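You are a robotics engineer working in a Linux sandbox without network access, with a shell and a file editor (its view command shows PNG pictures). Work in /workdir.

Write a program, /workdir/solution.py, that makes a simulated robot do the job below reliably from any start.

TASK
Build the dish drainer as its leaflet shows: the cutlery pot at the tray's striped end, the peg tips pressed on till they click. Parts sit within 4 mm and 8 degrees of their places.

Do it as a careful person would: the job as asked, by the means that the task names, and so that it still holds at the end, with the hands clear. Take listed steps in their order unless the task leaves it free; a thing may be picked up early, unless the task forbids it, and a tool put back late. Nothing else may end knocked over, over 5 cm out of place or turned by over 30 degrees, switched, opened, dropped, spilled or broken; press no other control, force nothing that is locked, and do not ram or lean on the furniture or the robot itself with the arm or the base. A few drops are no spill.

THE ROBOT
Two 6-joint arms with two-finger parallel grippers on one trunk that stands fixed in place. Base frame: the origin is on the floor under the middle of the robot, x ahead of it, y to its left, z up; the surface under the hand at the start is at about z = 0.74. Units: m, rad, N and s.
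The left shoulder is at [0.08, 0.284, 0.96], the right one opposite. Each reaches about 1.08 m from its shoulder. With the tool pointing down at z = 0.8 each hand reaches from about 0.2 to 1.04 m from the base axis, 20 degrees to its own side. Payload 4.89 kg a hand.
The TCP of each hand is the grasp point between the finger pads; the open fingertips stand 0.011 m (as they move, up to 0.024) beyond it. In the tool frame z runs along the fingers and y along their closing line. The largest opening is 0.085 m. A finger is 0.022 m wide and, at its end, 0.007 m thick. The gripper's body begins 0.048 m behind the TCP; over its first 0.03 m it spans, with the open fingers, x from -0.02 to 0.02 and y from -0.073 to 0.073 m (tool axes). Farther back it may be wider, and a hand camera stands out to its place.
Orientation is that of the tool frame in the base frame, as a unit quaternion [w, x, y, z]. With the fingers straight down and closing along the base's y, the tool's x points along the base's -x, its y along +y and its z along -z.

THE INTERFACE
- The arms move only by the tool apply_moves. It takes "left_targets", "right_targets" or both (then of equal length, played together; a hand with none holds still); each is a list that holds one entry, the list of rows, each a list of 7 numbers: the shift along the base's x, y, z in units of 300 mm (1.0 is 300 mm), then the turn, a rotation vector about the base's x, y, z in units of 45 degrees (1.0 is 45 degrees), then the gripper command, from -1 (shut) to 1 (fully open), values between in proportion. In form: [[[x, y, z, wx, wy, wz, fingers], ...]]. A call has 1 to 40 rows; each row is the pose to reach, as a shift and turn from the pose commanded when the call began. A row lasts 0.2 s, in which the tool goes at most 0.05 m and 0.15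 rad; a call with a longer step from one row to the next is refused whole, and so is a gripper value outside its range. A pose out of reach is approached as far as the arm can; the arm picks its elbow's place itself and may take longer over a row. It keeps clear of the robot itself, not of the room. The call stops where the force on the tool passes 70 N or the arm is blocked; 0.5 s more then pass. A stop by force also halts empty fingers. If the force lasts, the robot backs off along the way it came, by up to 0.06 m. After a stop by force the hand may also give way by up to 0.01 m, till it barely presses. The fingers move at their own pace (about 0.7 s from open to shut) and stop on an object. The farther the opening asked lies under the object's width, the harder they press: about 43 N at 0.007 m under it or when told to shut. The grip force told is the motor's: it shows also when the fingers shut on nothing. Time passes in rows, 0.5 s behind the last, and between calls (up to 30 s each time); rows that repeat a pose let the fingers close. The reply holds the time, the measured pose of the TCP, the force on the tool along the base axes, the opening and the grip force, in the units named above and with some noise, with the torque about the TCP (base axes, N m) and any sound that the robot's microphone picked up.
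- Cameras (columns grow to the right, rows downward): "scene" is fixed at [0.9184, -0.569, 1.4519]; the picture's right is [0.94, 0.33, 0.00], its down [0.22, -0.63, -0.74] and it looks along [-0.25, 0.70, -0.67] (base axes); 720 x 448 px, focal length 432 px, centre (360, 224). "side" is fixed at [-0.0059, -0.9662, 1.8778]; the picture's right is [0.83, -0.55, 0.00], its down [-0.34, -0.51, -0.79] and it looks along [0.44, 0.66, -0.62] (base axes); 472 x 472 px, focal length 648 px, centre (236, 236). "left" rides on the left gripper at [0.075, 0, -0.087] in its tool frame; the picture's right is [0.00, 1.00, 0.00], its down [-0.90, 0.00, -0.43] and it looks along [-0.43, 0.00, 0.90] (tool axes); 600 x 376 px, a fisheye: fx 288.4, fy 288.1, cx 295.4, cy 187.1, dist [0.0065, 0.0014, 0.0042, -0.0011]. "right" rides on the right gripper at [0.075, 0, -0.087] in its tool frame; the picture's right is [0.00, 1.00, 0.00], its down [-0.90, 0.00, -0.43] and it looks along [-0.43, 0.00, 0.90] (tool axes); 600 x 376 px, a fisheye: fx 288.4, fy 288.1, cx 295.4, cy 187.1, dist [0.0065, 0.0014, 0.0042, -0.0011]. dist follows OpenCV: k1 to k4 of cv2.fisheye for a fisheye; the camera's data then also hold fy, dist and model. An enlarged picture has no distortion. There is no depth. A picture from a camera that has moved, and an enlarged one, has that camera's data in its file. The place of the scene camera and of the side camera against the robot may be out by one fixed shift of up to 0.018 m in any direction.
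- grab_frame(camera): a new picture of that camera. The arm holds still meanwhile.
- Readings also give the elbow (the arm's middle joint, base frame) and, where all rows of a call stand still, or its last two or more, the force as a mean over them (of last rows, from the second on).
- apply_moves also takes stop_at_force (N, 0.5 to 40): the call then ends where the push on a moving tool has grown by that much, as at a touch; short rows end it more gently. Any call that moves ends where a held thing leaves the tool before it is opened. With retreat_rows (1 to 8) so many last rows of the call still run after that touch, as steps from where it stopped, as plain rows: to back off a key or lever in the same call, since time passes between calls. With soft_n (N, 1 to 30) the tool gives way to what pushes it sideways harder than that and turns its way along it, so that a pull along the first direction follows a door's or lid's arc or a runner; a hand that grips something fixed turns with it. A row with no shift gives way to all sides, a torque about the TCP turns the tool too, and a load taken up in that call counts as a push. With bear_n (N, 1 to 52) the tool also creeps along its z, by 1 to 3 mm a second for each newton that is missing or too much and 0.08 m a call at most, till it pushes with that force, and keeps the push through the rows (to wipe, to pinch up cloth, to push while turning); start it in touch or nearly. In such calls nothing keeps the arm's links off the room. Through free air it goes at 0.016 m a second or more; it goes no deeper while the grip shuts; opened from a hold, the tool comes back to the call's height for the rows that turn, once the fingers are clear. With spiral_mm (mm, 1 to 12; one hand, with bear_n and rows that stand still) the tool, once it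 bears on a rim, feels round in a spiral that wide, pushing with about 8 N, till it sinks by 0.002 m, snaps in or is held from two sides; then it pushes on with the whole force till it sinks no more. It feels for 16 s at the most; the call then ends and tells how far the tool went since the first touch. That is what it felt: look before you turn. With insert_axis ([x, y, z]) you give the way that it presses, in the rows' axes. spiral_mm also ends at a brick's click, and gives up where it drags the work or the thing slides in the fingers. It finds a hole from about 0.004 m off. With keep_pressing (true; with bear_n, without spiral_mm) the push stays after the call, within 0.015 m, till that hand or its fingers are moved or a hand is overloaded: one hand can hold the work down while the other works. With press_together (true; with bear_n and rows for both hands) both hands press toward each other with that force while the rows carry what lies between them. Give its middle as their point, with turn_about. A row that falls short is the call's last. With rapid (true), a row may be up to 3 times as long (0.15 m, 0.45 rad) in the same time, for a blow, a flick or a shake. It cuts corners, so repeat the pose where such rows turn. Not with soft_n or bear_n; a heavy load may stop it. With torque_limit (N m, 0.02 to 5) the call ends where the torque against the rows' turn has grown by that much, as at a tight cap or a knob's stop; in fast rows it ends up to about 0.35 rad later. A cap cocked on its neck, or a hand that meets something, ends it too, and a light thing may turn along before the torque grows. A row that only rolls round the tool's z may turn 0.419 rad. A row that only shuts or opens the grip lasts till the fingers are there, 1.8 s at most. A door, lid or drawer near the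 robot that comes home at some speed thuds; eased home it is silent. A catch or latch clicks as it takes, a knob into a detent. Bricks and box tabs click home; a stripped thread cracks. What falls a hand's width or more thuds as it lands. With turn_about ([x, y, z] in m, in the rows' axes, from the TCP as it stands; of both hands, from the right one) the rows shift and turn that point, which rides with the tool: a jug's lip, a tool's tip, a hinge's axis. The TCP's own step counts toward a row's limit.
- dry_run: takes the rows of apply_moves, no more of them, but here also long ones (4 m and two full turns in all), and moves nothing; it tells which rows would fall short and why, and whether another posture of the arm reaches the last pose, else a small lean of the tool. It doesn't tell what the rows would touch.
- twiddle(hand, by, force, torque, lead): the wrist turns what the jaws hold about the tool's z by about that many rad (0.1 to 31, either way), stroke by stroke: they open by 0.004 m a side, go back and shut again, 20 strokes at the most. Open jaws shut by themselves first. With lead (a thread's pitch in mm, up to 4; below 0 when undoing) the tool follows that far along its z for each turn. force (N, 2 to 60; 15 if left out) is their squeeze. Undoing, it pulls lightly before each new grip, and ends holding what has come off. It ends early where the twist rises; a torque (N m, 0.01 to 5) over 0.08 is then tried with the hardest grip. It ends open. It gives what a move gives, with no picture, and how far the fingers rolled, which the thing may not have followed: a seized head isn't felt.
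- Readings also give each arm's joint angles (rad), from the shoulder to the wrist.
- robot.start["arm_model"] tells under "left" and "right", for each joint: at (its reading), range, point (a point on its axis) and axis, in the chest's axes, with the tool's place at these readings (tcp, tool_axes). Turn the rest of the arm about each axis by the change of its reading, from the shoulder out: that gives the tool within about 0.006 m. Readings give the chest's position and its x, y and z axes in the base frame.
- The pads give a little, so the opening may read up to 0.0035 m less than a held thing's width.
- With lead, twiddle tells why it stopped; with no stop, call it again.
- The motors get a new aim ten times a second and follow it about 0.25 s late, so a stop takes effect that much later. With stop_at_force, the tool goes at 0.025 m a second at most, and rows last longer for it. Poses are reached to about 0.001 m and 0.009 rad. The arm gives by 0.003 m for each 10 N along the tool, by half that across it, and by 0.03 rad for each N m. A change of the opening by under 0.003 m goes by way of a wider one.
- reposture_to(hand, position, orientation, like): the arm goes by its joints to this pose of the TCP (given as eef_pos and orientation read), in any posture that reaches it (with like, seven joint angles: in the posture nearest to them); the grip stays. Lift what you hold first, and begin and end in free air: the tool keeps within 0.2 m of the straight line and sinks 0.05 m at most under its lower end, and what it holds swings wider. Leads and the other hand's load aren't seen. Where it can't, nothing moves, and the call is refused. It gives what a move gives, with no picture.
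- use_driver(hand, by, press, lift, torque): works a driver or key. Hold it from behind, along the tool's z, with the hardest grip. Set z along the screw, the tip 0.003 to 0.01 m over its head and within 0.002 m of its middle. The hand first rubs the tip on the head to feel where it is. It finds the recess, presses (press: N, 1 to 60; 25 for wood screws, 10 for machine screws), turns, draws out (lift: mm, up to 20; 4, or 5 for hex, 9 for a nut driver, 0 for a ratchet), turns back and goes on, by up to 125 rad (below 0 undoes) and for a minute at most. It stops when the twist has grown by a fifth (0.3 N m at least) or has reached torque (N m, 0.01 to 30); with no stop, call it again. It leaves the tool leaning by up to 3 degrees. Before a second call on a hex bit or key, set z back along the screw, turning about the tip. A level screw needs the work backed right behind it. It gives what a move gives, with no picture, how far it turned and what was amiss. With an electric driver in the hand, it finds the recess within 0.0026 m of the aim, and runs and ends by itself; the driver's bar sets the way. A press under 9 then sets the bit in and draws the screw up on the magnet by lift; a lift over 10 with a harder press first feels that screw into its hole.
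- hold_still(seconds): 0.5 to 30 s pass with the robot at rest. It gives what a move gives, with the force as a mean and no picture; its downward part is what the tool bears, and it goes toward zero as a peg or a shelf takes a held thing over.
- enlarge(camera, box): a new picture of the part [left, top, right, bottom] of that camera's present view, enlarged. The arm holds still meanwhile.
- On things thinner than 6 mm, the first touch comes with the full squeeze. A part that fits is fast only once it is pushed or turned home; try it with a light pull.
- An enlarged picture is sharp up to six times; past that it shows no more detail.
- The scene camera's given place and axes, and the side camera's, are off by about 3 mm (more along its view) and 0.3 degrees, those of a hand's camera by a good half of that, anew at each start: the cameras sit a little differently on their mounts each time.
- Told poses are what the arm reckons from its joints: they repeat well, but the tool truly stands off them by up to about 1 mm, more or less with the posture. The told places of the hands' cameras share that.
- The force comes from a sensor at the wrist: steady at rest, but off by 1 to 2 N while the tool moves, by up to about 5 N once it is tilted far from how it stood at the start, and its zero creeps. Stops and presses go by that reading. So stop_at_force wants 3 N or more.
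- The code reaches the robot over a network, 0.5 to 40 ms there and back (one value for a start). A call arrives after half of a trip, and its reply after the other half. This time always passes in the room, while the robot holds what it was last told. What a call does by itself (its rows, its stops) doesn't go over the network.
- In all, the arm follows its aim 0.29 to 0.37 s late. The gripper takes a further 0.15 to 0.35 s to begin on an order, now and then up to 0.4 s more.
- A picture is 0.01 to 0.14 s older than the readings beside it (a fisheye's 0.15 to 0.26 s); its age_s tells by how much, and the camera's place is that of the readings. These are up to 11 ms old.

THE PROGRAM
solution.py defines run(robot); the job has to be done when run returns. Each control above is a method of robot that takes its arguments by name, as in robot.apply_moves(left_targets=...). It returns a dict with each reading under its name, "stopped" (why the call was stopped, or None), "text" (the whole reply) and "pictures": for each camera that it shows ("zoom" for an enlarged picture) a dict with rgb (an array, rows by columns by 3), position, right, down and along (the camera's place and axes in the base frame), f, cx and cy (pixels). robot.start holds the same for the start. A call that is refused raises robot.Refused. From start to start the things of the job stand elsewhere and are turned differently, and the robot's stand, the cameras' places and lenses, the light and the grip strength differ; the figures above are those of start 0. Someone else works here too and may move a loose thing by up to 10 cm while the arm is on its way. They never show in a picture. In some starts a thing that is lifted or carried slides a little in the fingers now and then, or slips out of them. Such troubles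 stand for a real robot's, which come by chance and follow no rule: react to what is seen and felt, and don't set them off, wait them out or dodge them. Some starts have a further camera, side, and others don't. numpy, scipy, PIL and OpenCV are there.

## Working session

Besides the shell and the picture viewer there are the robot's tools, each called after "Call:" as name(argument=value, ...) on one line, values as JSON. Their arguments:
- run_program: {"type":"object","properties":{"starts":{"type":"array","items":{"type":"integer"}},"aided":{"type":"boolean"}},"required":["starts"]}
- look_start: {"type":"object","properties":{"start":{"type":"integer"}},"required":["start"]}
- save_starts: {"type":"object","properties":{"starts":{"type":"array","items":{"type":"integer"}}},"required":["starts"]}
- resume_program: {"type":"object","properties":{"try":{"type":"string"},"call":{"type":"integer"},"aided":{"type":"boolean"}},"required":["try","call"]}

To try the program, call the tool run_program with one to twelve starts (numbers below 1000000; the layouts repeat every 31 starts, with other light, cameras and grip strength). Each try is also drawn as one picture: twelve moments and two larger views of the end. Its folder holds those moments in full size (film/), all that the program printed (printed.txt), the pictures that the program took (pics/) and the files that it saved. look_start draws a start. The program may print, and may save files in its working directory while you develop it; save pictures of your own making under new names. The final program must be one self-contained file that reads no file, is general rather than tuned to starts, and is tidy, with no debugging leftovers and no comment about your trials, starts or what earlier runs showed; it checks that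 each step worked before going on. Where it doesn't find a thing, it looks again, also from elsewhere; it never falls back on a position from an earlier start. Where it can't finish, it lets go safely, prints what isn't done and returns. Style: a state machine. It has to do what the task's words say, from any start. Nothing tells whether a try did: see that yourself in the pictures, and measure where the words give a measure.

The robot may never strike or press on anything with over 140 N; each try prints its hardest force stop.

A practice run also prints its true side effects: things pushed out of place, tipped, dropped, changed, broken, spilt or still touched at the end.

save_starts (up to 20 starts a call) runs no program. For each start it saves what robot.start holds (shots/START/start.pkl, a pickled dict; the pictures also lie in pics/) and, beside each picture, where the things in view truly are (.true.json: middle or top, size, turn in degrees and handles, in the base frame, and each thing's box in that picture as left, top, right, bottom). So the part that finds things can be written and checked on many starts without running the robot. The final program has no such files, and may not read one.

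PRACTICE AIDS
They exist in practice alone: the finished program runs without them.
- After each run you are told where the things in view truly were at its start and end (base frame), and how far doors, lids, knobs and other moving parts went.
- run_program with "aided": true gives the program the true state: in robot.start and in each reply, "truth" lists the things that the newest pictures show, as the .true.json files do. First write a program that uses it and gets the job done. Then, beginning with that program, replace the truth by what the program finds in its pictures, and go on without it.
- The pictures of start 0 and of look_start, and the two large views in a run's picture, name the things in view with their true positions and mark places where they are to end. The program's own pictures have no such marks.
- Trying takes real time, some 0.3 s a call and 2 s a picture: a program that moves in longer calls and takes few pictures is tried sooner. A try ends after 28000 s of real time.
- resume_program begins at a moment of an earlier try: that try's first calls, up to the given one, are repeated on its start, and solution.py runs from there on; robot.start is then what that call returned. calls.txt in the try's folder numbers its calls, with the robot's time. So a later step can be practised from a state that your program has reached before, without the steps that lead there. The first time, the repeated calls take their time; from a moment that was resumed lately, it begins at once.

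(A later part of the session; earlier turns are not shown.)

```bash
cd /workdir && ls -la . src dev && cat src/10_geometry.py
```

```text
.:
total 44
drwxr-xr-x  9 agent agent 4096 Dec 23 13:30 .
drwxr-xr-x 22 root  root  4096 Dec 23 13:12 ..
drwxr-xr-x  2 agent agent 4096 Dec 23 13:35 dev
drwxr-xr-x  2 agent agent 4096 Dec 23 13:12 pics
drwxr-xr-x  7 agent agent 4096 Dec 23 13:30 runs
drwxr-xr-x 33 agent agent 4096 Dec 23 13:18 shots
-rw-r--r--  1 agent agent 3487 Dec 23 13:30 solution.py
drwxr-xr-x  2 agent agent 4096 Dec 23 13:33 src
drwxr-xr-x  3 agent agent 4096 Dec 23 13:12 start0
drwxr-xr-x  2 agent agent 4096 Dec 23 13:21 view

dev:
total 56
drwxr-xr-x 2 agent agent 4096 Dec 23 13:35 .
drwxr-xr-x 9 agent agent 4096 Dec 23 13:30 ..
-rw-r--r-- 1 agent agent 1804 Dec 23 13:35 ba.pkl
-rw-r--r-- 1 agent agent 2457 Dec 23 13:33 ba.py
-rw-r--r-- 1 agent agent 1686 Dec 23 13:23 base0.py
-rw-r--r-- 1 agent agent 1887 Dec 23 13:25 common.py
-rw-r--r-- 1 agent agent 5076 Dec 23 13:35 dims.py
-rw-r--r-- 1 agent agent  559 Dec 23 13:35 ed.py
-rw-r--r-- 1 agent agent  691 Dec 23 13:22 kin0.py
-rw-r--r-- 1 agent agent 1717 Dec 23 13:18 layouts.py
-rw-r--r-- 1 agent agent 1240 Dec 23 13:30 lib.py
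-rw-r--r-- 1 agent agent  756 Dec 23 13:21 mont.py
-rw-r--r-- 1 agent agent  804 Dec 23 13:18 tools_sum.py

src:
total 36
drwxr-xr-x 2 agent agent  4096 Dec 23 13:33 .
drwxr-xr-x 9 agent agent  4096 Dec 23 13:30 ..
-rw-r--r-- 1 agent agent  3172 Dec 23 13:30 10_geometry.py
-rw-r--r-- 1 agent agent 12129 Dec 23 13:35 20_shapes.py
-rw-r--r-- 1 agent agent  9513 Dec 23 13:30 30_vision.py
"""Build the dish drainer in the order of its leaflet.

The left hand lays the bearers and the rails; the right hand sets the long pegs, the pot, the
tips, the divider and the short pegs. Parts are found by fitting their outlines to the edges in
the hand cameras' pictures. The state machine is the class Job at the end of the file.
"""
import itertools
from collections import namedtuple

import cv2
import numpy as np
from numpy.linalg import inv, norm
from scipy.spatial.transform import Rotation

MM = 0.001
DEG = np.pi / 180
X, Y, Z = np.eye(3)


# ------------------------------------------------------------------------------------ geometry

def unit(v):
    return v / (norm(v, axis=-1, keepdims=True) + 1e-12)


def ramp(v, zero, one):
    return np.clip((v - zero) / (one - zero), 0, 1)


def span(half, step):
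    """Evenly spaced values from -half to half, with 0 among them."""
    n = int(round(half / step))
    return np.arange(-n, n + 1) * step


def pose(place=(0, 0, 0), turn=(0, 0, 0)):
    """The 4 x 4 frame at a place, turned by a rotation vector; stacks give stacks."""
    place, turn = np.broadcast_arrays(np.asarray(place, float), np.asarray(turn, float))
    frame = np.zeros(place.shape[:-1] + (4, 4))
    frame[..., :3, :3] = Rotation.from_rotvec(turn.copy()).as_matrix()
    frame[..., :3, 3] = place
    frame[..., 3, 3] = 1
    return frame


def axes_pose(place, x, y, z):
    return np.vstack([np.column_stack([x, y, z, place]), [0, 0, 0, 1]])


def rotate(frame, vectors):
    return vectors @ np.swapaxes(frame[..., :3, :3], -1, -2)


def apply(frame, points):
    shift = frame[..., :3, 3]
    return rotate(frame, points) + (shift[:, None] if frame.ndim == 3 else shift)


def shifted(frame, shift):
    return pose(shift) @ frame


def turned(frame, turn, about):
    return pose(about, turn) @ pose(-about) @ frame


def turn_between(start, end):
    return Rotation.from_matrix(end[:3, :3] @ start[:3, :3].T).as_rotvec()


def angle(a, b):
    return np.arccos(np.clip(a @ b, -1, 1))


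def heading(frame):
    return np.arctan2(frame[1, 0], frame[0, 0])


def box_points(box, step):
    """Points on the surface of a box, which is given by its low and its high corner."""
    counts = np.maximum(2, np.ceil((box[1] - box[0]) / step).astype(int) + 1)
    cells = np.indices(counts).reshape(3, -1).T
    cells = cells[((cells == 0) | (cells == counts - 1)).any(1)]
    return box[0] + cells / (counts - 1) * (box[1] - box[0])


def box_distance(points, boxes):
    """The signed distance of each point from the nearest of the boxes."""
    out = np.maximum(boxes[:, None, 0] - points, points - boxes[:, None, 1])
    return (norm(np.maximum(out, 0), axis=2) + np.minimum(out.max(2), 0)).min(0)


def behind_boxes(points, eye, boxes, grow):
    """Whether the boxes, grown on all sides, hide each point from the eye."""
    way = eye - points
    way = np.where(abs(way) < 1e-9, 1e-9, way)
    low, high = (boxes[:, None, 0] - grow - points) / way, (boxes[:, None, 1] + grow - points) / way
    enter, leave = np.minimum(low, high).max(2), np.maximum(low, high).min(2)
    return ((enter < leave) & (leave > 0) & (enter < 1)).any(0)
```

```bash
cd /workdir && cat src/20_shapes.py
```

```text
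# ------------------------------------------------------------------------------------- the kit

Grip = namedtuple("Grip", "centre axis width slack cost")


class Shape:
    """The edges, the bulk and the grips of a kind of part. It is drawn in mm and kept in m.

    A row of edges holds a point, the edge's direction, the normals of its two faces, the signed
    radius of a rounded edge, and whether the edge shows also inside the part's outline.
    """

    def __init__(self, name, colour=None, round_=False):
        self.name, self.colour, self.round = name, colour, round_
        self.edges = np.zeros((0, 14))
        self.boxes = np.zeros((0, 2, 3))
        self.skin = np.zeros((0, 3))
        self.coloured = np.zeros((0, 3))
        self.grips = []
        self.flips = [np.eye(4)]
        self.rests = [np.eye(4)]

    @property
    def centre(self):
        return (self.skin.min(0) + self.skin.max(0)) / 2

    @property
    def size(self):
        return np.ptp(self.skin, axis=0)

    def add(self, points, along, face_a, face_b, radius=0, crease=True):
        rows = np.zeros((len(points), 14))
        rows[:, 0:3], rows[:, 3:6], rows[:, 6:9], rows[:, 9:12] = points * MM, along, face_a, face_b
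        rows[:, 12], rows[:, 13] = radius * MM, crease
        self.edges = np.vstack([self.edges, rows])
        if radius > 0:
            self.add(points, along, face_a, face_b, -radius, crease)

    def line(self, start, end, face_a, face_b, step, **style):
        start, way = np.array(start, float), np.subtract(end, start)
        n = int(round(norm(way) / step))
        self.add(start + np.outer((np.arange(n) + 0.5) / max(n, 1), way), unit(way), face_a, face_b, **style)

    def ring(self, centre, half_x, half_y, corner, faces, step, **style):
        """A level rounded rectangle; its faces' normals rise from outward by these degrees."""
        for quarter, signs in enumerate([(1, 1), (-1, 1), (-1, -1), (1, -1)]):
            def normals(out):
                return [np.cos(rise * DEG) * out + np.sin(rise * DEG) * Z for rise in faces]
            hub = np.array([(half_x - corner) * signs[0], (half_y - corner) * signs[1], 0])
            n = int(round(corner * np.pi / 2 / step))
            turns = (quarter + (np.arange(n) + 0.5) / max(n, 1)) * np.pi / 2
            out = np.column_stack([np.cos(turns), np.sin(turns), 0 * turns])
            self.add(centre + hub + corner * out, np.cross(Z, out), *normals(out), **style)
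            out = [X, Y, -X, -Y][quarter]
            along, end = np.cross(Z, out), centre + hub + corner * out
            self.line(end - 2 * (hub @ along) * along, end, *normals(out), step, **style)

    def prism(self, profile, near, far, step):
        """An anticlockwise outline in x and z, drawn out along y from near to far."""
        corners = np.array([(x, 0, z) for x, z in profile], float)
        sides = np.cross(Y, unit(np.roll(corners, -1, 0) - corners))
        for i, corner in enumerate(corners):
            for y, cap in ((near, -Y), (far, Y)):
                self.line(corners[i - 1] + y * Y, corner + y * Y, sides[i - 1], cap, step)
            self.line(corner + near * Y, corner + far * Y, sides[i - 1], sides[i], step / 2,
                      crease=sides[i - 1] @ sides[i] < 0.8)

    def box(self, xs, ys, zs):
        box = np.sort(np.array([xs, ys, zs], float).T, axis=0) * MM
        self.boxes = np.concatenate([self.boxes, box[None]])
        self.skin = np.vstack([self.skin, box_points(box, 11 * MM)])

    def paint(self, xs, ys, zs):
        self.coloured = np.vstack([self.coloured, np.array(list(itertools.product(xs, ys, zs))) * MM])

    def grip(self, centre, axis, width, slack, cost=0.0):
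        """Fingers may shut here along the axis, coming in wider by the slack."""
        self.grips.append(Grip(np.array(centre) * MM, axis, width * MM, slack * MM, cost))

    def same_when_flipped(self, *axes):
        self.flips += [turned(np.eye(4), np.pi * axis, self.centre) for axis in axes]

    def may_lie(self, *quarter_turns):
        self.rests += [self.set_down(pose(turn=turn * np.pi / 2)) for turn in quarter_turns]

    def set_down(self, frame):
        """The frame, shifted so that the part's middle is over the origin and its foot at z = 0."""
        middle = apply(frame, self.centre)
        return shifted(frame, [-middle[0], -middle[1], -apply(frame, self.skin)[:, 2].min()])


def rounded(xs, zs, radii):
    """An anticlockwise rectangle from the high corner on, with these corner radii."""
    profile = []
    for quarter, (i, j) in enumerate([(1, 1), (0, 1), (0, 0), (1, 0)]):
        r = radii[quarter]
        for turn in (quarter + np.linspace(0, 1, 4 if r else 1)) * np.pi / 2:
            profile.append((xs[i] + r * (np.cos(turn) + 1 - 2 * i), zs[j] + r * (np.sin(turn) + 1 - 2 * j)))
    return profile


TRAY_FLOOR, RAIL_SEAT, RAIL_HEIGHT, HOLE_DEPTH = 5, 17, 26, 18
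BEARER_AT, RAIL_AT, LONG_HOLE, SHORT_HOLES = 105, 50, 45, (-30, -75, -120)
POT_HOLE, POT_FLOOR, TIP_DEPTH = -47, 7, 14


def tray_shape():
    s = Shape("tray", "teal")
    s.ring((0, 0, 14), 150, 95, 12, (90, 0), 6)
    s.ring((134, 0, TRAY_FLOOR), 8, 70, 0, (90, 90), 4)
    s.box((-150, 150), (-95, 95), (0, TRAY_FLOOR))
    for side in (-1, 1):
        s.box((147 * side, 150 * side), (-88, 88), (0, 13))
        s.box((-143, 143), (92 * side, 95 * side), (0, 13))
    s.paint([134], [0, -62, 62, -30, 30], [TRAY_FLOOR])
    return s


def bearer_shape():
    s = Shape("bearer", "dark")
    notch = [(14.9, 28), (13.4, 26.5), (13.4, 18), (-13.4, 18), (-13.4, 26.5), (-14.9, 28)]
    notches = [(at + x, z) for at in (RAIL_AT, -RAIL_AT) for x, z in notch]
    s.prism([(-89, 0), (89, 0), (89, 28), *notches, (-89, 28)], -11, 11, 5)
    s.box((-89, 89), (-11, 11), (0, 18))
    for xs in ((-89, -63.4), (-36.6, 36.6), (63.4, 89)):
        s.box(xs, (-11, 11), (0, 27.5))
    s.paint([0, -82, 82, -50, 50, -25, 25], [0, -5, 5], [13])
    for x in (0, -20, 20, -76, 76):
        s.grip((x, 0, 19), Y, 22, 16, abs(x) / 25)
    s.grip((0, 0, 24), X, 73.2, 10, 1.5)
    s.same_when_flipped(Z)
    s.may_lie(X, 2 * X)
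    return s


def rail_shape():
    s = Shape("rail", "light")
    notch = [(-12.9, 0), (-11.4, 1.5), (-11.4, 6), (11.4, 6), (11.4, 1.5), (12.9, 0)]
    notches = [(at + x, z) for at in (-BEARER_AT, BEARER_AT) for x, z in notch]
    s.prism([(-140, 0), *notches, (140, 0), (140, RAIL_HEIGHT), (-140, RAIL_HEIGHT)], -13, 13, 6)
    for x in (LONG_HOLE, *SHORT_HOLES):
        s.ring((x, 0, RAIL_HEIGHT), 6.2, 6.2, 6.2, (90, 90), 1.6)
    s.box((-140, 140), (-13, 13), (6, RAIL_HEIGHT))
    for xs in ((-140, -117), (-93, 93), (117, 140)):
        s.box(xs, (-13, 13), (0, 8))
    s.paint([0, -134, 134, -98, 98, -52, 70], [0, -6, 6], [18])
    for x in (0, -30, 30, -60, 60):
        s.grip((x, 0, 15), Y, 26, 16, abs(x) / 20)
    s.may_lie(X, -X, 2 * X)
    return s


def peg_shape(name, colour, length):
    s = Shape(name, colour, round_=True)
    for z, r, faces in ((0, 4.5, (-90, -45)), (1.5, 6, (-45, 0)), (length - 1.5, 6, (0, 45)), (length, 4.5, (45, 90))):
        s.ring((0, 0, z), r, r, r, faces, 1.2, crease=r < 6)
    s.line((0, 0, 2), (0, 0, length - 2), 0 * Z, 0 * Z, 2.5, radius=6)
    s.box((-6, 6), (-6, 6), (0, length))
    s.paint([0], [0], length * np.array([0.5, 0.07, 0.93, 0.2, 0.8, 0.35, 0.65]))
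    for z, cost in ((12, 0), (length - 12, 0), (25, 1), (length - 25, 1), (length / 2, 3)):
        s.grip((0, 0, z), None, 12, 16, cost)
    s.same_when_flipped(X)
    s.may_lie(Y)
    return s


def pot_shape():
    s = Shape("pot", "teal")
    s.prism([(-62, 0), (-29, 0), (-29, 6.5), (-62, 6.5)], -62, 62, 7)
    s.edges = s.edges[s.edges[:, 0] < -30 * MM]
    s.ring((0, 0, 85), 29, 62, 8, (90, 0), 4, crease=False)
    s.ring((0, 0, 85), 26, 59, 5, (90, 180), 4, crease=False)
    s.line((29, -54, 0), (29, 54, 0), X, -Z, 5)
    for side in (-1, 1):
        s.ring((POT_HOLE, RAIL_AT * side, 6.5), 7, 7, 7, (90, 90), 1.6)
        for x in (-12, 0, 12):
            s.ring((x, 32 * side, POT_FLOOR + 0.3), 2, 15, 0, (90, 90), 4)
        for end in (-1, 1):
            s.line((21 * end, 54 * side, 8), (21 * end, 54 * side, 80), end * X, side * Y, 5, radius=8)
        s.box((26 * side, 29 * side), (-57, 57), (0, 84))
        s.box((-24, 24), (59 * side, 62 * side), (0, 84))
        s.grip((0, 60.5 * side, 74), Y, 3, 24, 4)
    s.box((-62, 26), (-62, 62), (0, 6.5))
    s.paint([0, -20, 20], [0, -52, 52], [45, 78])
    s.paint([-48], [-28, 0, 28], [3])
    s.grip((0, 0, 71), X, 58, 20)
    s.may_lie(X, -X, Y, -Y * 1.24, 2 * X)
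    return s


def tip_shape():
    s = Shape("tip", "teal", round_=True)
    s.ring((0, 0, 18.6), 8, 8, 8, (90, 22), 1.2)
    s.ring((0, 0, 14), 10, 10, 10, (22, 0), 1.2, crease=False)
    s.ring((0, 0, 0), 10, 10, 10, (0, -90), 1.2)
    s.ring((0, 0, 0), 6.3, 6.3, 6.3, (-90, -90), 1.2)
    s.line((0, 0, 1), (0, 0, 13), 0 * Z, 0 * Z, 1.5, radius=10)
    s.box((-10, 10), (-10, 10), (0, 19))
    s.paint([0, -3, 3], [0, -3, 3], [10])
    s.grip((0, 0, 10), None, 20, 14)
    s.may_lie(Y, 2 * X)
    return s


def divider_shape():
    s = Shape("divider", "white")
    s.prism(rounded((-25, 25), (0, 98), (6, 6, 6, 6)), -2, 2, 3)
    s.box((-25, 25), (-2, 2), (5, 93))
    s.box((-20, 20), (-2, 2), (0, 98))
    s.paint([0, -18, 18], [0], [49, 8, 90])
    for z in (92, 6):
        s.grip((0, 0, z), Y, 4, 16)
    for z in (88, 10):
        s.grip((0, 0, z), X, 50, 14, 3)
    s.same_when_flipped(X, Y, Z)
    s.may_lie(X)
    return s


TRAY, BEARER, RAIL, POT = tray_shape(), bearer_shape(), rail_shape(), pot_shape()
TIP, DIVIDER = tip_shape(), divider_shape()
SHORT_PEG, LONG_PEG = peg_shape("short peg", "light", 80), peg_shape("long peg", "dark", 125)
SOCKETS = [(LONG_PEG if x == 50 else SHORT_PEG, pose((x * MM, y * MM, 4 * MM)))
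           for x in (-100, -50, 0, 50) for y in (-24, 24)] + [(DIVIDER, pose((105 * MM, 0, 4 * MM), np.pi / 2 * Z))]


def block_shape(filled):
    """The block in which the pegs and the divider come, with them or without."""
    s = Shape("peg block", "wood")
    s.prism([(-120, 0), (125, 0), (125, 22), (-120, 22)], -42, 42, 8)
    s.box((-120, 125), (-42, 42), (0, 22))
    s.paint([0, -112, 80, -60], [0, -29, 29], [18])
    for shape, socket in SOCKETS if filled else []:
        rows = shape.edges[apply(socket, shape.edges[:, :3])[:, 2] > 25 * MM][::3].copy()
        rows[:, :12] = rotate(socket, rows[:, :12].reshape(-1, 3)).reshape(-1, 12)
        rows[:, :3] += socket[:3, 3]
        s.edges = np.vstack([s.edges, rows])
    return s


BLOCK, FILLED_BLOCK = block_shape(False), block_shape(True)


def fingertip(opening):
    """How far the fingertips stand beyond the TCP."""
    return np.sqrt(0.0571 ** 2 - (opening / 2 - 0.0056) ** 2) - 0.0330


def hand_shape(opening):
    s = Shape("hand")
    gap, tip = opening / 2 / MM, fingertip(opening) / MM
    for side in (-1, 1):
        s.box((-11, 11), (side * gap, side * (gap + 7)), (tip - 38, tip - 2))
        s.box((-9, 9), (side * gap, side * (gap + 7)), (tip - 6, tip))
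        s.box((-8, 8), (side * gap, side * (gap + 13.5)), (tip - 40, tip - 6))
        s.box((-16, 16), (side * gap, side * (gap + 26)), (tip - 58, tip - 40))
        s.box((-19, 19), (0, side * (62 + gap / 4)), (-100, -48))
        s.prism([(11, tip - 37.5), (11, tip - 3), (8, tip), (-8, tip), (-11, tip - 3), (-11, tip - 37.5)],
                *sorted((side * gap, side * (gap + 6.6))), 1.5)
    s.box((-35, 35), (-35, 35), (-200, -100))
    s.box((38, 95), (-15, 15), (-127, -84))
    s.box((-58, -34), (-17, 17), (-124, -84))
    return s


class Body:
    """A thing in the room, where it was last seen."""

    def __init__(self, shape, frame):
        self.shape, self.frame = shape, frame

    @property
    def centre(self):
        return apply(self.frame, self.shape.centre)

    def distance(self, points):
        return box_distance(apply(inv(self.frame), points), self.shape.boxes)

    def hides(self, points, eye, grow):
        back = inv(self.frame)
        return behind_boxes(apply(back, points), apply(back, eye), self.shape.boxes, grow)
```

```bash
cd /workdir && cat src/30_vision.py && cat dev/lib.py dev/ed.py dev/base0.py dev/layouts.py
```

```text
# -------------------------------------------------------------------------------------- vision

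Fit = namedtuple("Fit", "frame share seen")


def camera_frame(picture):
    axes = Rotation.from_matrix(np.column_stack([picture[k] for k in ("right", "down", "along")]))
    return pose(picture["position"], axes.as_rotvec())


def project(lens, points):
    """The pixel (column, row) of each point, which is given in the camera's axes."""
    x, y, z = np.moveaxis(points.astype(np.float32), -1, 0)
    if lens.get("model") == "fisheye":
        off_axis = np.hypot(x, y) + 1e-9
        t = np.arctan2(off_axis, z)
        k, tt = [float(v) for v in lens["dist"]], t * t
        scale = t * (1 + tt * (k[0] + tt * (k[1] + tt * (k[2] + tt * k[3])))) / off_axis
    else:
        scale = 1 / np.maximum(z, 1e-3)
    return (lens["cx"] - 0.5 + lens["f"] * scale * x, lens["cy"] - 0.5 + lens.get("fy", lens["f"]) * scale * y)


class View:
    """A picture with its camera's frame, and the part of it that the fingers leave free."""

    def __init__(self, picture, frame, covers=()):
        self.lens, self.frame, self.eye = picture, frame, frame[:3, 3]
        self.rgb = picture["rgb"].astype(np.float32)
        self.contrast = self.rgb @ np.float32([[0.33, 1, 0.5], [0.34, -1, 0.5], [0.33, 0, -1]])
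        blind = np.zeros(self.rgb.shape[:2], np.uint8)
        for cover in covers:
            outline = np.clip(np.column_stack(self.pixels(cover)), -9000, 9000).astype(np.int32)
            cv2.fillConvexPoly(blind, cv2.convexHull(outline), 1)
        if picture.get("model") == "fisheye":
            blind[cv2.blur(self.rgb, (3, 3)).max(2) < 8] = 1
        blind[[0, -1]] = blind[:, [0, -1]] = 1
        self.free = cv2.dilate(blind, np.ones((7, 7), np.uint8)) == 0
        self.maps = {}

    def pixels(self, points):
        return project(self.lens, (points - self.eye) @ self.frame[:3, :3])

    def pixel_size(self, points):
        return norm(points - self.eye, axis=-1) / self.lens["f"]

    def read(self, image, u, v):
        """The values of a map of this picture, of whatever size, at these pixels."""
        (rows, columns), (height, width) = image.shape[:2], self.free.shape
        return image[np.clip((v + 0.5) * (rows / height), 0, rows - 1).astype(np.int32),
                     np.clip((u + 0.5) * (columns / width), 0, columns - 1).astype(np.int32)]

    def colour_map(self, colour):
        """How much each pixel is of this colour, with the table taken for grey."""
        if colour not in self.maps:
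            r, g, b = np.moveaxis(np.log(cv2.GaussianBlur(self.rgb, (0, 0), 0.8) + 8), 2, 0)
            red, yellow = r - g, g - b
            grey = (np.hypot(red, yellow) < 0.2) & (g > 4.4)
            if grey.mean() > 0.03:
                red, yellow, g = red - np.median(red[grey]), yellow - np.median(yellow[grey]), g - np.median(g[grey])
            hue, chroma = np.arctan2(yellow, red) / DEG, np.hypot(red, yellow)
            wood = ramp(chroma, 0.1, 0.2) * ramp(hue, 5, 15) * ramp(hue, 92, 80)
            self.maps.update(wood=wood, light=wood * ramp(hue, 45, 54), dark=wood * ramp(hue, 56, 48),
                             teal=ramp(-red, 0.1, 0.22), white=ramp(chroma, 0.25, 0.15) * ramp(g, -0.1, 0.05))
        return self.maps[colour]

    def edge_map(self, shrink):
        """Edges of the shrunken picture as complex numbers: strength, and twice the direction."""
        if shrink not in self.maps:
            small = cv2.resize(self.contrast, None, fx=1 / shrink, fy=1 / shrink, interpolation=cv2.INTER_AREA)
            down, right = np.gradient(cv2.GaussianBlur(small, (0, 0), 0.7), axis=(0, 1))
            parts = np.dstack([(down ** 2 - right ** 2).sum(2), (-2 * down * right).sum(2)])
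            parts = cv2.GaussianBlur(parts / ((down ** 2 + right ** 2).sum(2)[..., None] + 36), (0, 0), 1.0)
            self.maps[shrink] = parts[..., 0] + 1j * parts[..., 1]
        return self.maps[shrink]


def blend(views, points, value, unseen):
    """A value at each point, as the mean over the views that show it; near views count most."""
    total, weights = unseen * 1e-3, 1e-3
    for view in views:
        u, v = view.pixels(points)
        weight = view.read(view.free, u, v) / ((points - view.eye) ** 2).sum(-1) ** 3
        total, weights = total + weight * value(view, u, v), weights + weight
    return total / weights


def colour_at(views, points, colour, unseen=0.5):
    return blend(views, points, lambda view, u, v: view.read(view.colour_map(colour), u, v), unseen)


def edge_scores(views, edges, frames, tolerance):
    """For each frame, how well these edges of a shape fall on edges of the pictures."""
    scores = []
    for chunk in np.array_split(frames, len(frames) // 2000 + 1):
        points = apply(chunk, edges[:, :3])
        ahead = points + rotate(chunk, edges[:, 3:6]) * MM

        def agreement(view, u, v):
            shrink = max(1, int(tolerance / view.pixel_size(frames[:, :3, 3]).min()))
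            u2, v2 = view.pixels(ahead)
            way = (u2 - u) + 1j * (v2 - v) + 1e-9
            return (view.read(view.edge_map(shrink), u, v) * way.conj() / way).real
        scores.append(blend(views, points, agreement, 0.15).mean(1))
    return np.concatenate(scores)


def visible_edges(view, shape, frame, others=()):
    """The edge points that the view shows: rows, places, directions along and across them."""
    edges = shape.edges
    points = apply(frame, edges[:, :3])
    along, face_a, face_b = (rotate(frame, edges[:, i:i + 3]) for i in (3, 6, 9))
    radius, crease = edges[:, 12], edges[:, 13] > 0
    to_eye = unit(view.eye - points)
    across = unit(np.cross(along, to_eye))
    bulge = across * radius[:, None]
    points = points + bulge
    sees_a, sees_b = (face_a * to_eye).sum(1) > 0.04, (face_b * to_eye).sum(1) > 0.04
    on_arc = np.minimum((bulge * face_a).sum(1), (bulge * face_b).sum(1)) >= -0.2 * abs(radius)
    shown = np.where(radius != 0, on_arc, np.where(crease, sees_a | sees_b, sees_a ^ sees_b))
    shown &= view.read(view.free, *view.pixels(points)) & (abs((along * to_eye).sum(1)) < 0.985)
    if not shape.round and len(shape.boxes):
        shown &= ~Body(shape, frame).hides(points, view.eye, -0.6 * MM)
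    for body in others:
        shown[shown] = ~body.hides(points[shown], view.eye, 1.0 * MM)
    return np.flatnonzero(shown), points[shown], along[shown], across[shown]


def nearby_edges(view, points, along, across, reach):
    """Offsets across each model edge at which the picture has an edge, and the edges' strengths."""
    step = np.maximum(0.6 * view.pixel_size(points), reach / 14)
    ticks = np.arange(-18, 19)
    line = points[:, None] + (ticks * step[:, None])[..., None] * across[:, None]
    profile = 0
    for side in (-2, -1, 0, 1, 2):
        u, v = view.pixels(line + (side * step)[:, None, None] * along[:, None])
        profile = profile + cv2.remap(view.contrast, np.float32(u), np.float32(v), cv2.INTER_LINEAR) / 5
    slope = norm(np.gradient(cv2.GaussianBlur(profile, (7, 1), 1.0), axis=1), axis=2)
    before, here, after = slope[:, :-2], slope[:, 1:-1], slope[:, 2:]
    peak = (here > before) & (here >= after) & view.read(view.free, u, v)[:, 1:-1]
    fraction = np.clip(0.5 * (before - after) / np.minimum(before + after - 2 * here, -1e-6), -0.5, 0.5)
    faint = np.maximum(2.0, 0.2 * here.max(1, keepdims=True))
    return (ticks[1:-1] + fraction) * step[:, None], peak * here ** 2 / (here ** 2 + faint ** 2)


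def fit(views, shape, frame, loose, others=(), axes=np.eye(3), reaches=(4 * MM, 2 * MM, 1 * MM), about=None):
    """Move a shape until its edges lie on those of the pictures.

    loose tells how far it may be off: three shifts along and three turns about the axes. The
    result has the frame, the share of the edge points that found an edge, and their number.
    """
    about = apply(frame, shape.centre) if about is None else about
    stiffness, moved = np.diag(1 / np.square(loose)), np.zeros(6)
    for reach in reaches:
        found = []
        for view in views:
            _, points, along, across = visible_edges(view, shape, frame, others)
            if len(points):
                lever = np.hstack([across @ axes, np.cross(points - about, across) @ axes])
                found.append((lever, view.pixel_size(points), *nearby_edges(view, points, along, across, reach)))
        if not found:
            return Fit(frame, 0.0, 0)
        lever, pixel, offsets, strengths = (np.concatenate(column) for column in zip(*found))
        rows, step = np.arange(len(lever)), np.zeros(6)
        for narrowing in (0.7, 0.55, 0.4, 0.3, 0.25, 0.2):
            width = np.maximum(narrowing * reach, 0.8 * pixel)
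            appeal = strengths * np.exp(-0.5 * ((offsets - (lever @ step)[:, None]) / width[:, None]) ** 2)
            best = appeal.argmax(1)
            weighted = lever.T * appeal[rows, best] / (0.3 * MM + pixel) ** 2
            step = np.linalg.solve(weighted @ lever + stiffness, weighted @ offsets[rows, best] - stiffness @ moved)
        frame = shifted(turned(frame, axes @ step[3:], about), axes @ step[:3])
        about, moved = about + axes @ step[:3], moved + step
    near = abs(offsets[rows, best] - lever @ step) < 0.25 * MM + pixel
    return Fit(frame, float(np.mean(near & (strengths[rows, best] > 0.4))), len(rows))


def looseness(shifts, turns):
    return np.r_[np.multiply(shifts, MM), np.multiply(turns, DEG)]


ON_TABLE = looseness((20, 20, 0.7), (0.15, 0.15, 15))
import glob,sys
sys.path.insert(0,'/workdir/dev')
from common import load,truth,stack,row,ortho,ticks,plane
import pickle,json
for _f in sorted(glob.glob('/workdir/src/[0-8]*.py')):exec(compile(open(_f).read(),_f,'exec'))
np.set_printoptions(precision=2,suppress=True,linewidth=170)
def overlay(view,items,others=(),scale=1):
    im=cv2.resize(view.lens['rgb'][:,:,::-1],None,fx=scale,fy=scale,interpolation=cv2.INTER_CUBIC).copy()
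    for shape,frame in items:
        i,p,a,c=visible_edges(view,shape,frame,[o for o in others if o.frame is not frame])
        if not len(p):continue
        o,s=nearby_edges(view,p,a,c,1*MM);ok=((abs(o)<0.25*MM+view.pixel_size(p)[:,None])&(s>0.4)).any(1)
        for u,v,k in zip(*view.pixels(p),ok):cv2.circle(im,(int(((u+.5)*scale-.5)*16),int(((v+.5)*scale-.5)*16)),18,(255,0,0) if k else (0,0,255),-1,cv2.LINE_AA,4)
    return im
def resid(view,shape,frame,others=(),reach=1.5*MM):
    i,p,a,c=visible_edges(view,shape,frame,others);o,s=nearby_edges(view,p,a,c,reach)
    b=(s*np.exp(-0.5*(o/(reach*.6))**2)).argmax(1);r=np.arange(len(p))
    return i,apply(inv(frame),p),rotate(inv(frame),c),o[r,b],s[r,b]
def show(f):return f'{f[:3,3]*1000} rot {Rotation.from_matrix(f[:3,:3]).as_euler("ZYX")/DEG}'
import glob
def rep(a,b,count=1):
    hits=[f for f in sorted(glob.glob('/workdir/src/*.py')) if a in open(f).read()]
    n=sum(open(f).read().count(a) for f in hits)
    assert n>=1 and (count==0 or n==count),(n,a)
    for f in hits:t=open(f).read();open(f,'w').write(t.replace(a,b))
def between(a,z,b):
    hits=[f for f in sorted(glob.glob('/workdir/src/*.py')) if a in open(f).read()];assert len(hits)==1,(hits,a)
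    t=open(hits[0]).read();assert t.count(a)==1,a;i=t.index(a);j=t.index(z,i+len(a)) if z else len(t);open(hits[0],'w').write(t[:i]+b+t[j:])
import numpy as np, cv2, pickle, time
from scipy.spatial.transform import Rotation as Rot
def down(yaw):
    return Rot.from_euler('z',yaw)*Rot.from_quat([0,1,0,0])
class Arm:
    def __init__(s,robot,name):
        s.r=robot;s.n=name;st=robot.start
        s.p=np.array(st[name+'_eef_pos']);q=st[name+'_orientation'];s.R=Rot.from_quat([*q[1:],q[0]]);s.g=st[name+'_grip_width']/0.085*2-1;s.g=min(1,s.g);s.last=st
    def go(s,p=None,R=None,w=None,step=0.045,extra=0,**kw):
        p=s.p if p is None else np.array(p,float);R=s.R if R is None else R
        if w is not None:s.g=float(np.clip(w/0.085*2-1,-1,1))
        d=p-s.p;rv=(R*s.R.inv()).as_rotvec()
        n=max(1,int(np.ceil(max(np.linalg.norm(d)/step,np.linalg.norm(rv)/0.14))))
        rows=[[*(d*min(i,n)/n/0.3),*(rv*min(i,n)/n/(np.pi/4)),s.g] for i in range(1,n+1+extra)]
        o=s.r.apply_moves(**{s.n+'_targets':[[[float(x) for x in r] for r in rows]]},**kw)
        s.p=p;s.R=R;s.last=o
        if o['stopped']:
            print('STOP',o['stopped']);s.p=np.array(o[s.n+'_eef_pos']);q=o[s.n+'_orientation'];s.R=Rot.from_quat([*q[1:],q[0]])
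        return o
def proj(pic,P):
    d=np.atleast_2d(P)-pic['position'];x=d@pic['right'];y=d@pic['down'];z=d@pic['along']
    if 'dist' in pic:
        r=np.hypot(x,y)+1e-12;t=np.arctan2(r,z);k=pic['dist'];td=t*(1+k[0]*t**2+k[1]*t**4+k[2]*t**6+k[3]*t**8)
        return np.c_[pic['cx']+pic['f']*td*x/r,pic['cy']+pic['fy']*td*y/r]
    return np.c_[pic['cx']+pic['f']*x/z,pic['cy']+pic['f']*y/z]
def zoom(robot,cam,pic,P,h):
    u,v=proj(pic,P)[0]
    return robot.enlarge(camera=cam,box=[int(max(0,u-h)),int(max(0,v-h)),int(min(600,u+h)),int(min(376,v+h))])['pictures']['zoom']
import json,glob,pickle,sys,cv2
import numpy as np
def truth(s):
    T={}
    for f in glob.glob(f'/workdir/shots/{s}/pics/*.true.json'):
        for t in json.load(open(f))['things']:
            T[(t['name'],tuple(t['centre']))]=t
    return list(T.values())
if __name__=='__main__':
  tiles=[]
  for s in range(32):
    im=np.full((230,400,3),255,np.uint8)
    if s<31:
      P=lambda x,y:(int(200-(y-0.12)*300),int(230-(x-0.35)*300))
      cv2.circle(im,P(0.08,0.284),int(300*0.9),(200,200,255),1);cv2.circle(im,P(0.08,-0.284),int(300*0.9),(255,200,200),1)
      cv2.line(im,P(0,0),P(2,0),(220,220,220))
      names=[]
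      for t in truth(s):
        names.append(t['name'])
        c=np.array(t['centre'][:2]);a=np.radians(t['yaw']);R=np.array([[np.cos(a),-np.sin(a)],[np.sin(a),np.cos(a)]])
        pts=[c+R@(np.array(t['size'][:2])/2*k) for k in([1,1],[1,-1],[-1,-1],[-1,1])]
        col={'enamel drainer tray':(100,100,100),'drilled rail':(0,160,220),'notched bearer':(30,60,120),'cutlery pot':(140,140,0),'peg tip':(140,140,0)}.get(t['name'],(0,0,0))
        cv2.polylines(im,[np.array([P(*p) for p in pts])],True,col,1)
        cv2.line(im,P(*c),P(*(c+R@[t['size'][0]/2,0])),(0,0,255))
      cv2.putText(im,str(s),(5,20),0,0.6,(0,0,0))
      from collections import Counter
      print(s,dict(Counter(names)),list(pickle.load(open(f'shots/{s}/start.pkl','rb'))['pictures']), set((t['name'],tuple(t['size']),t['tilt'],tuple(t['foot_top_z'])) for t in truth(s))-set((t['name'],tuple(t['size']),t['tilt'],tuple(t['foot_top_z'])) for t in truth(0)))
    cv2.rectangle(im,(0,0),(399,229),(0,0,0))
    tiles.append(im)
  cv2.imwrite('view/layouts.png',np.vstack([np.hstack(tiles[i*4:i*4+4]) for i in range(8)]))
```

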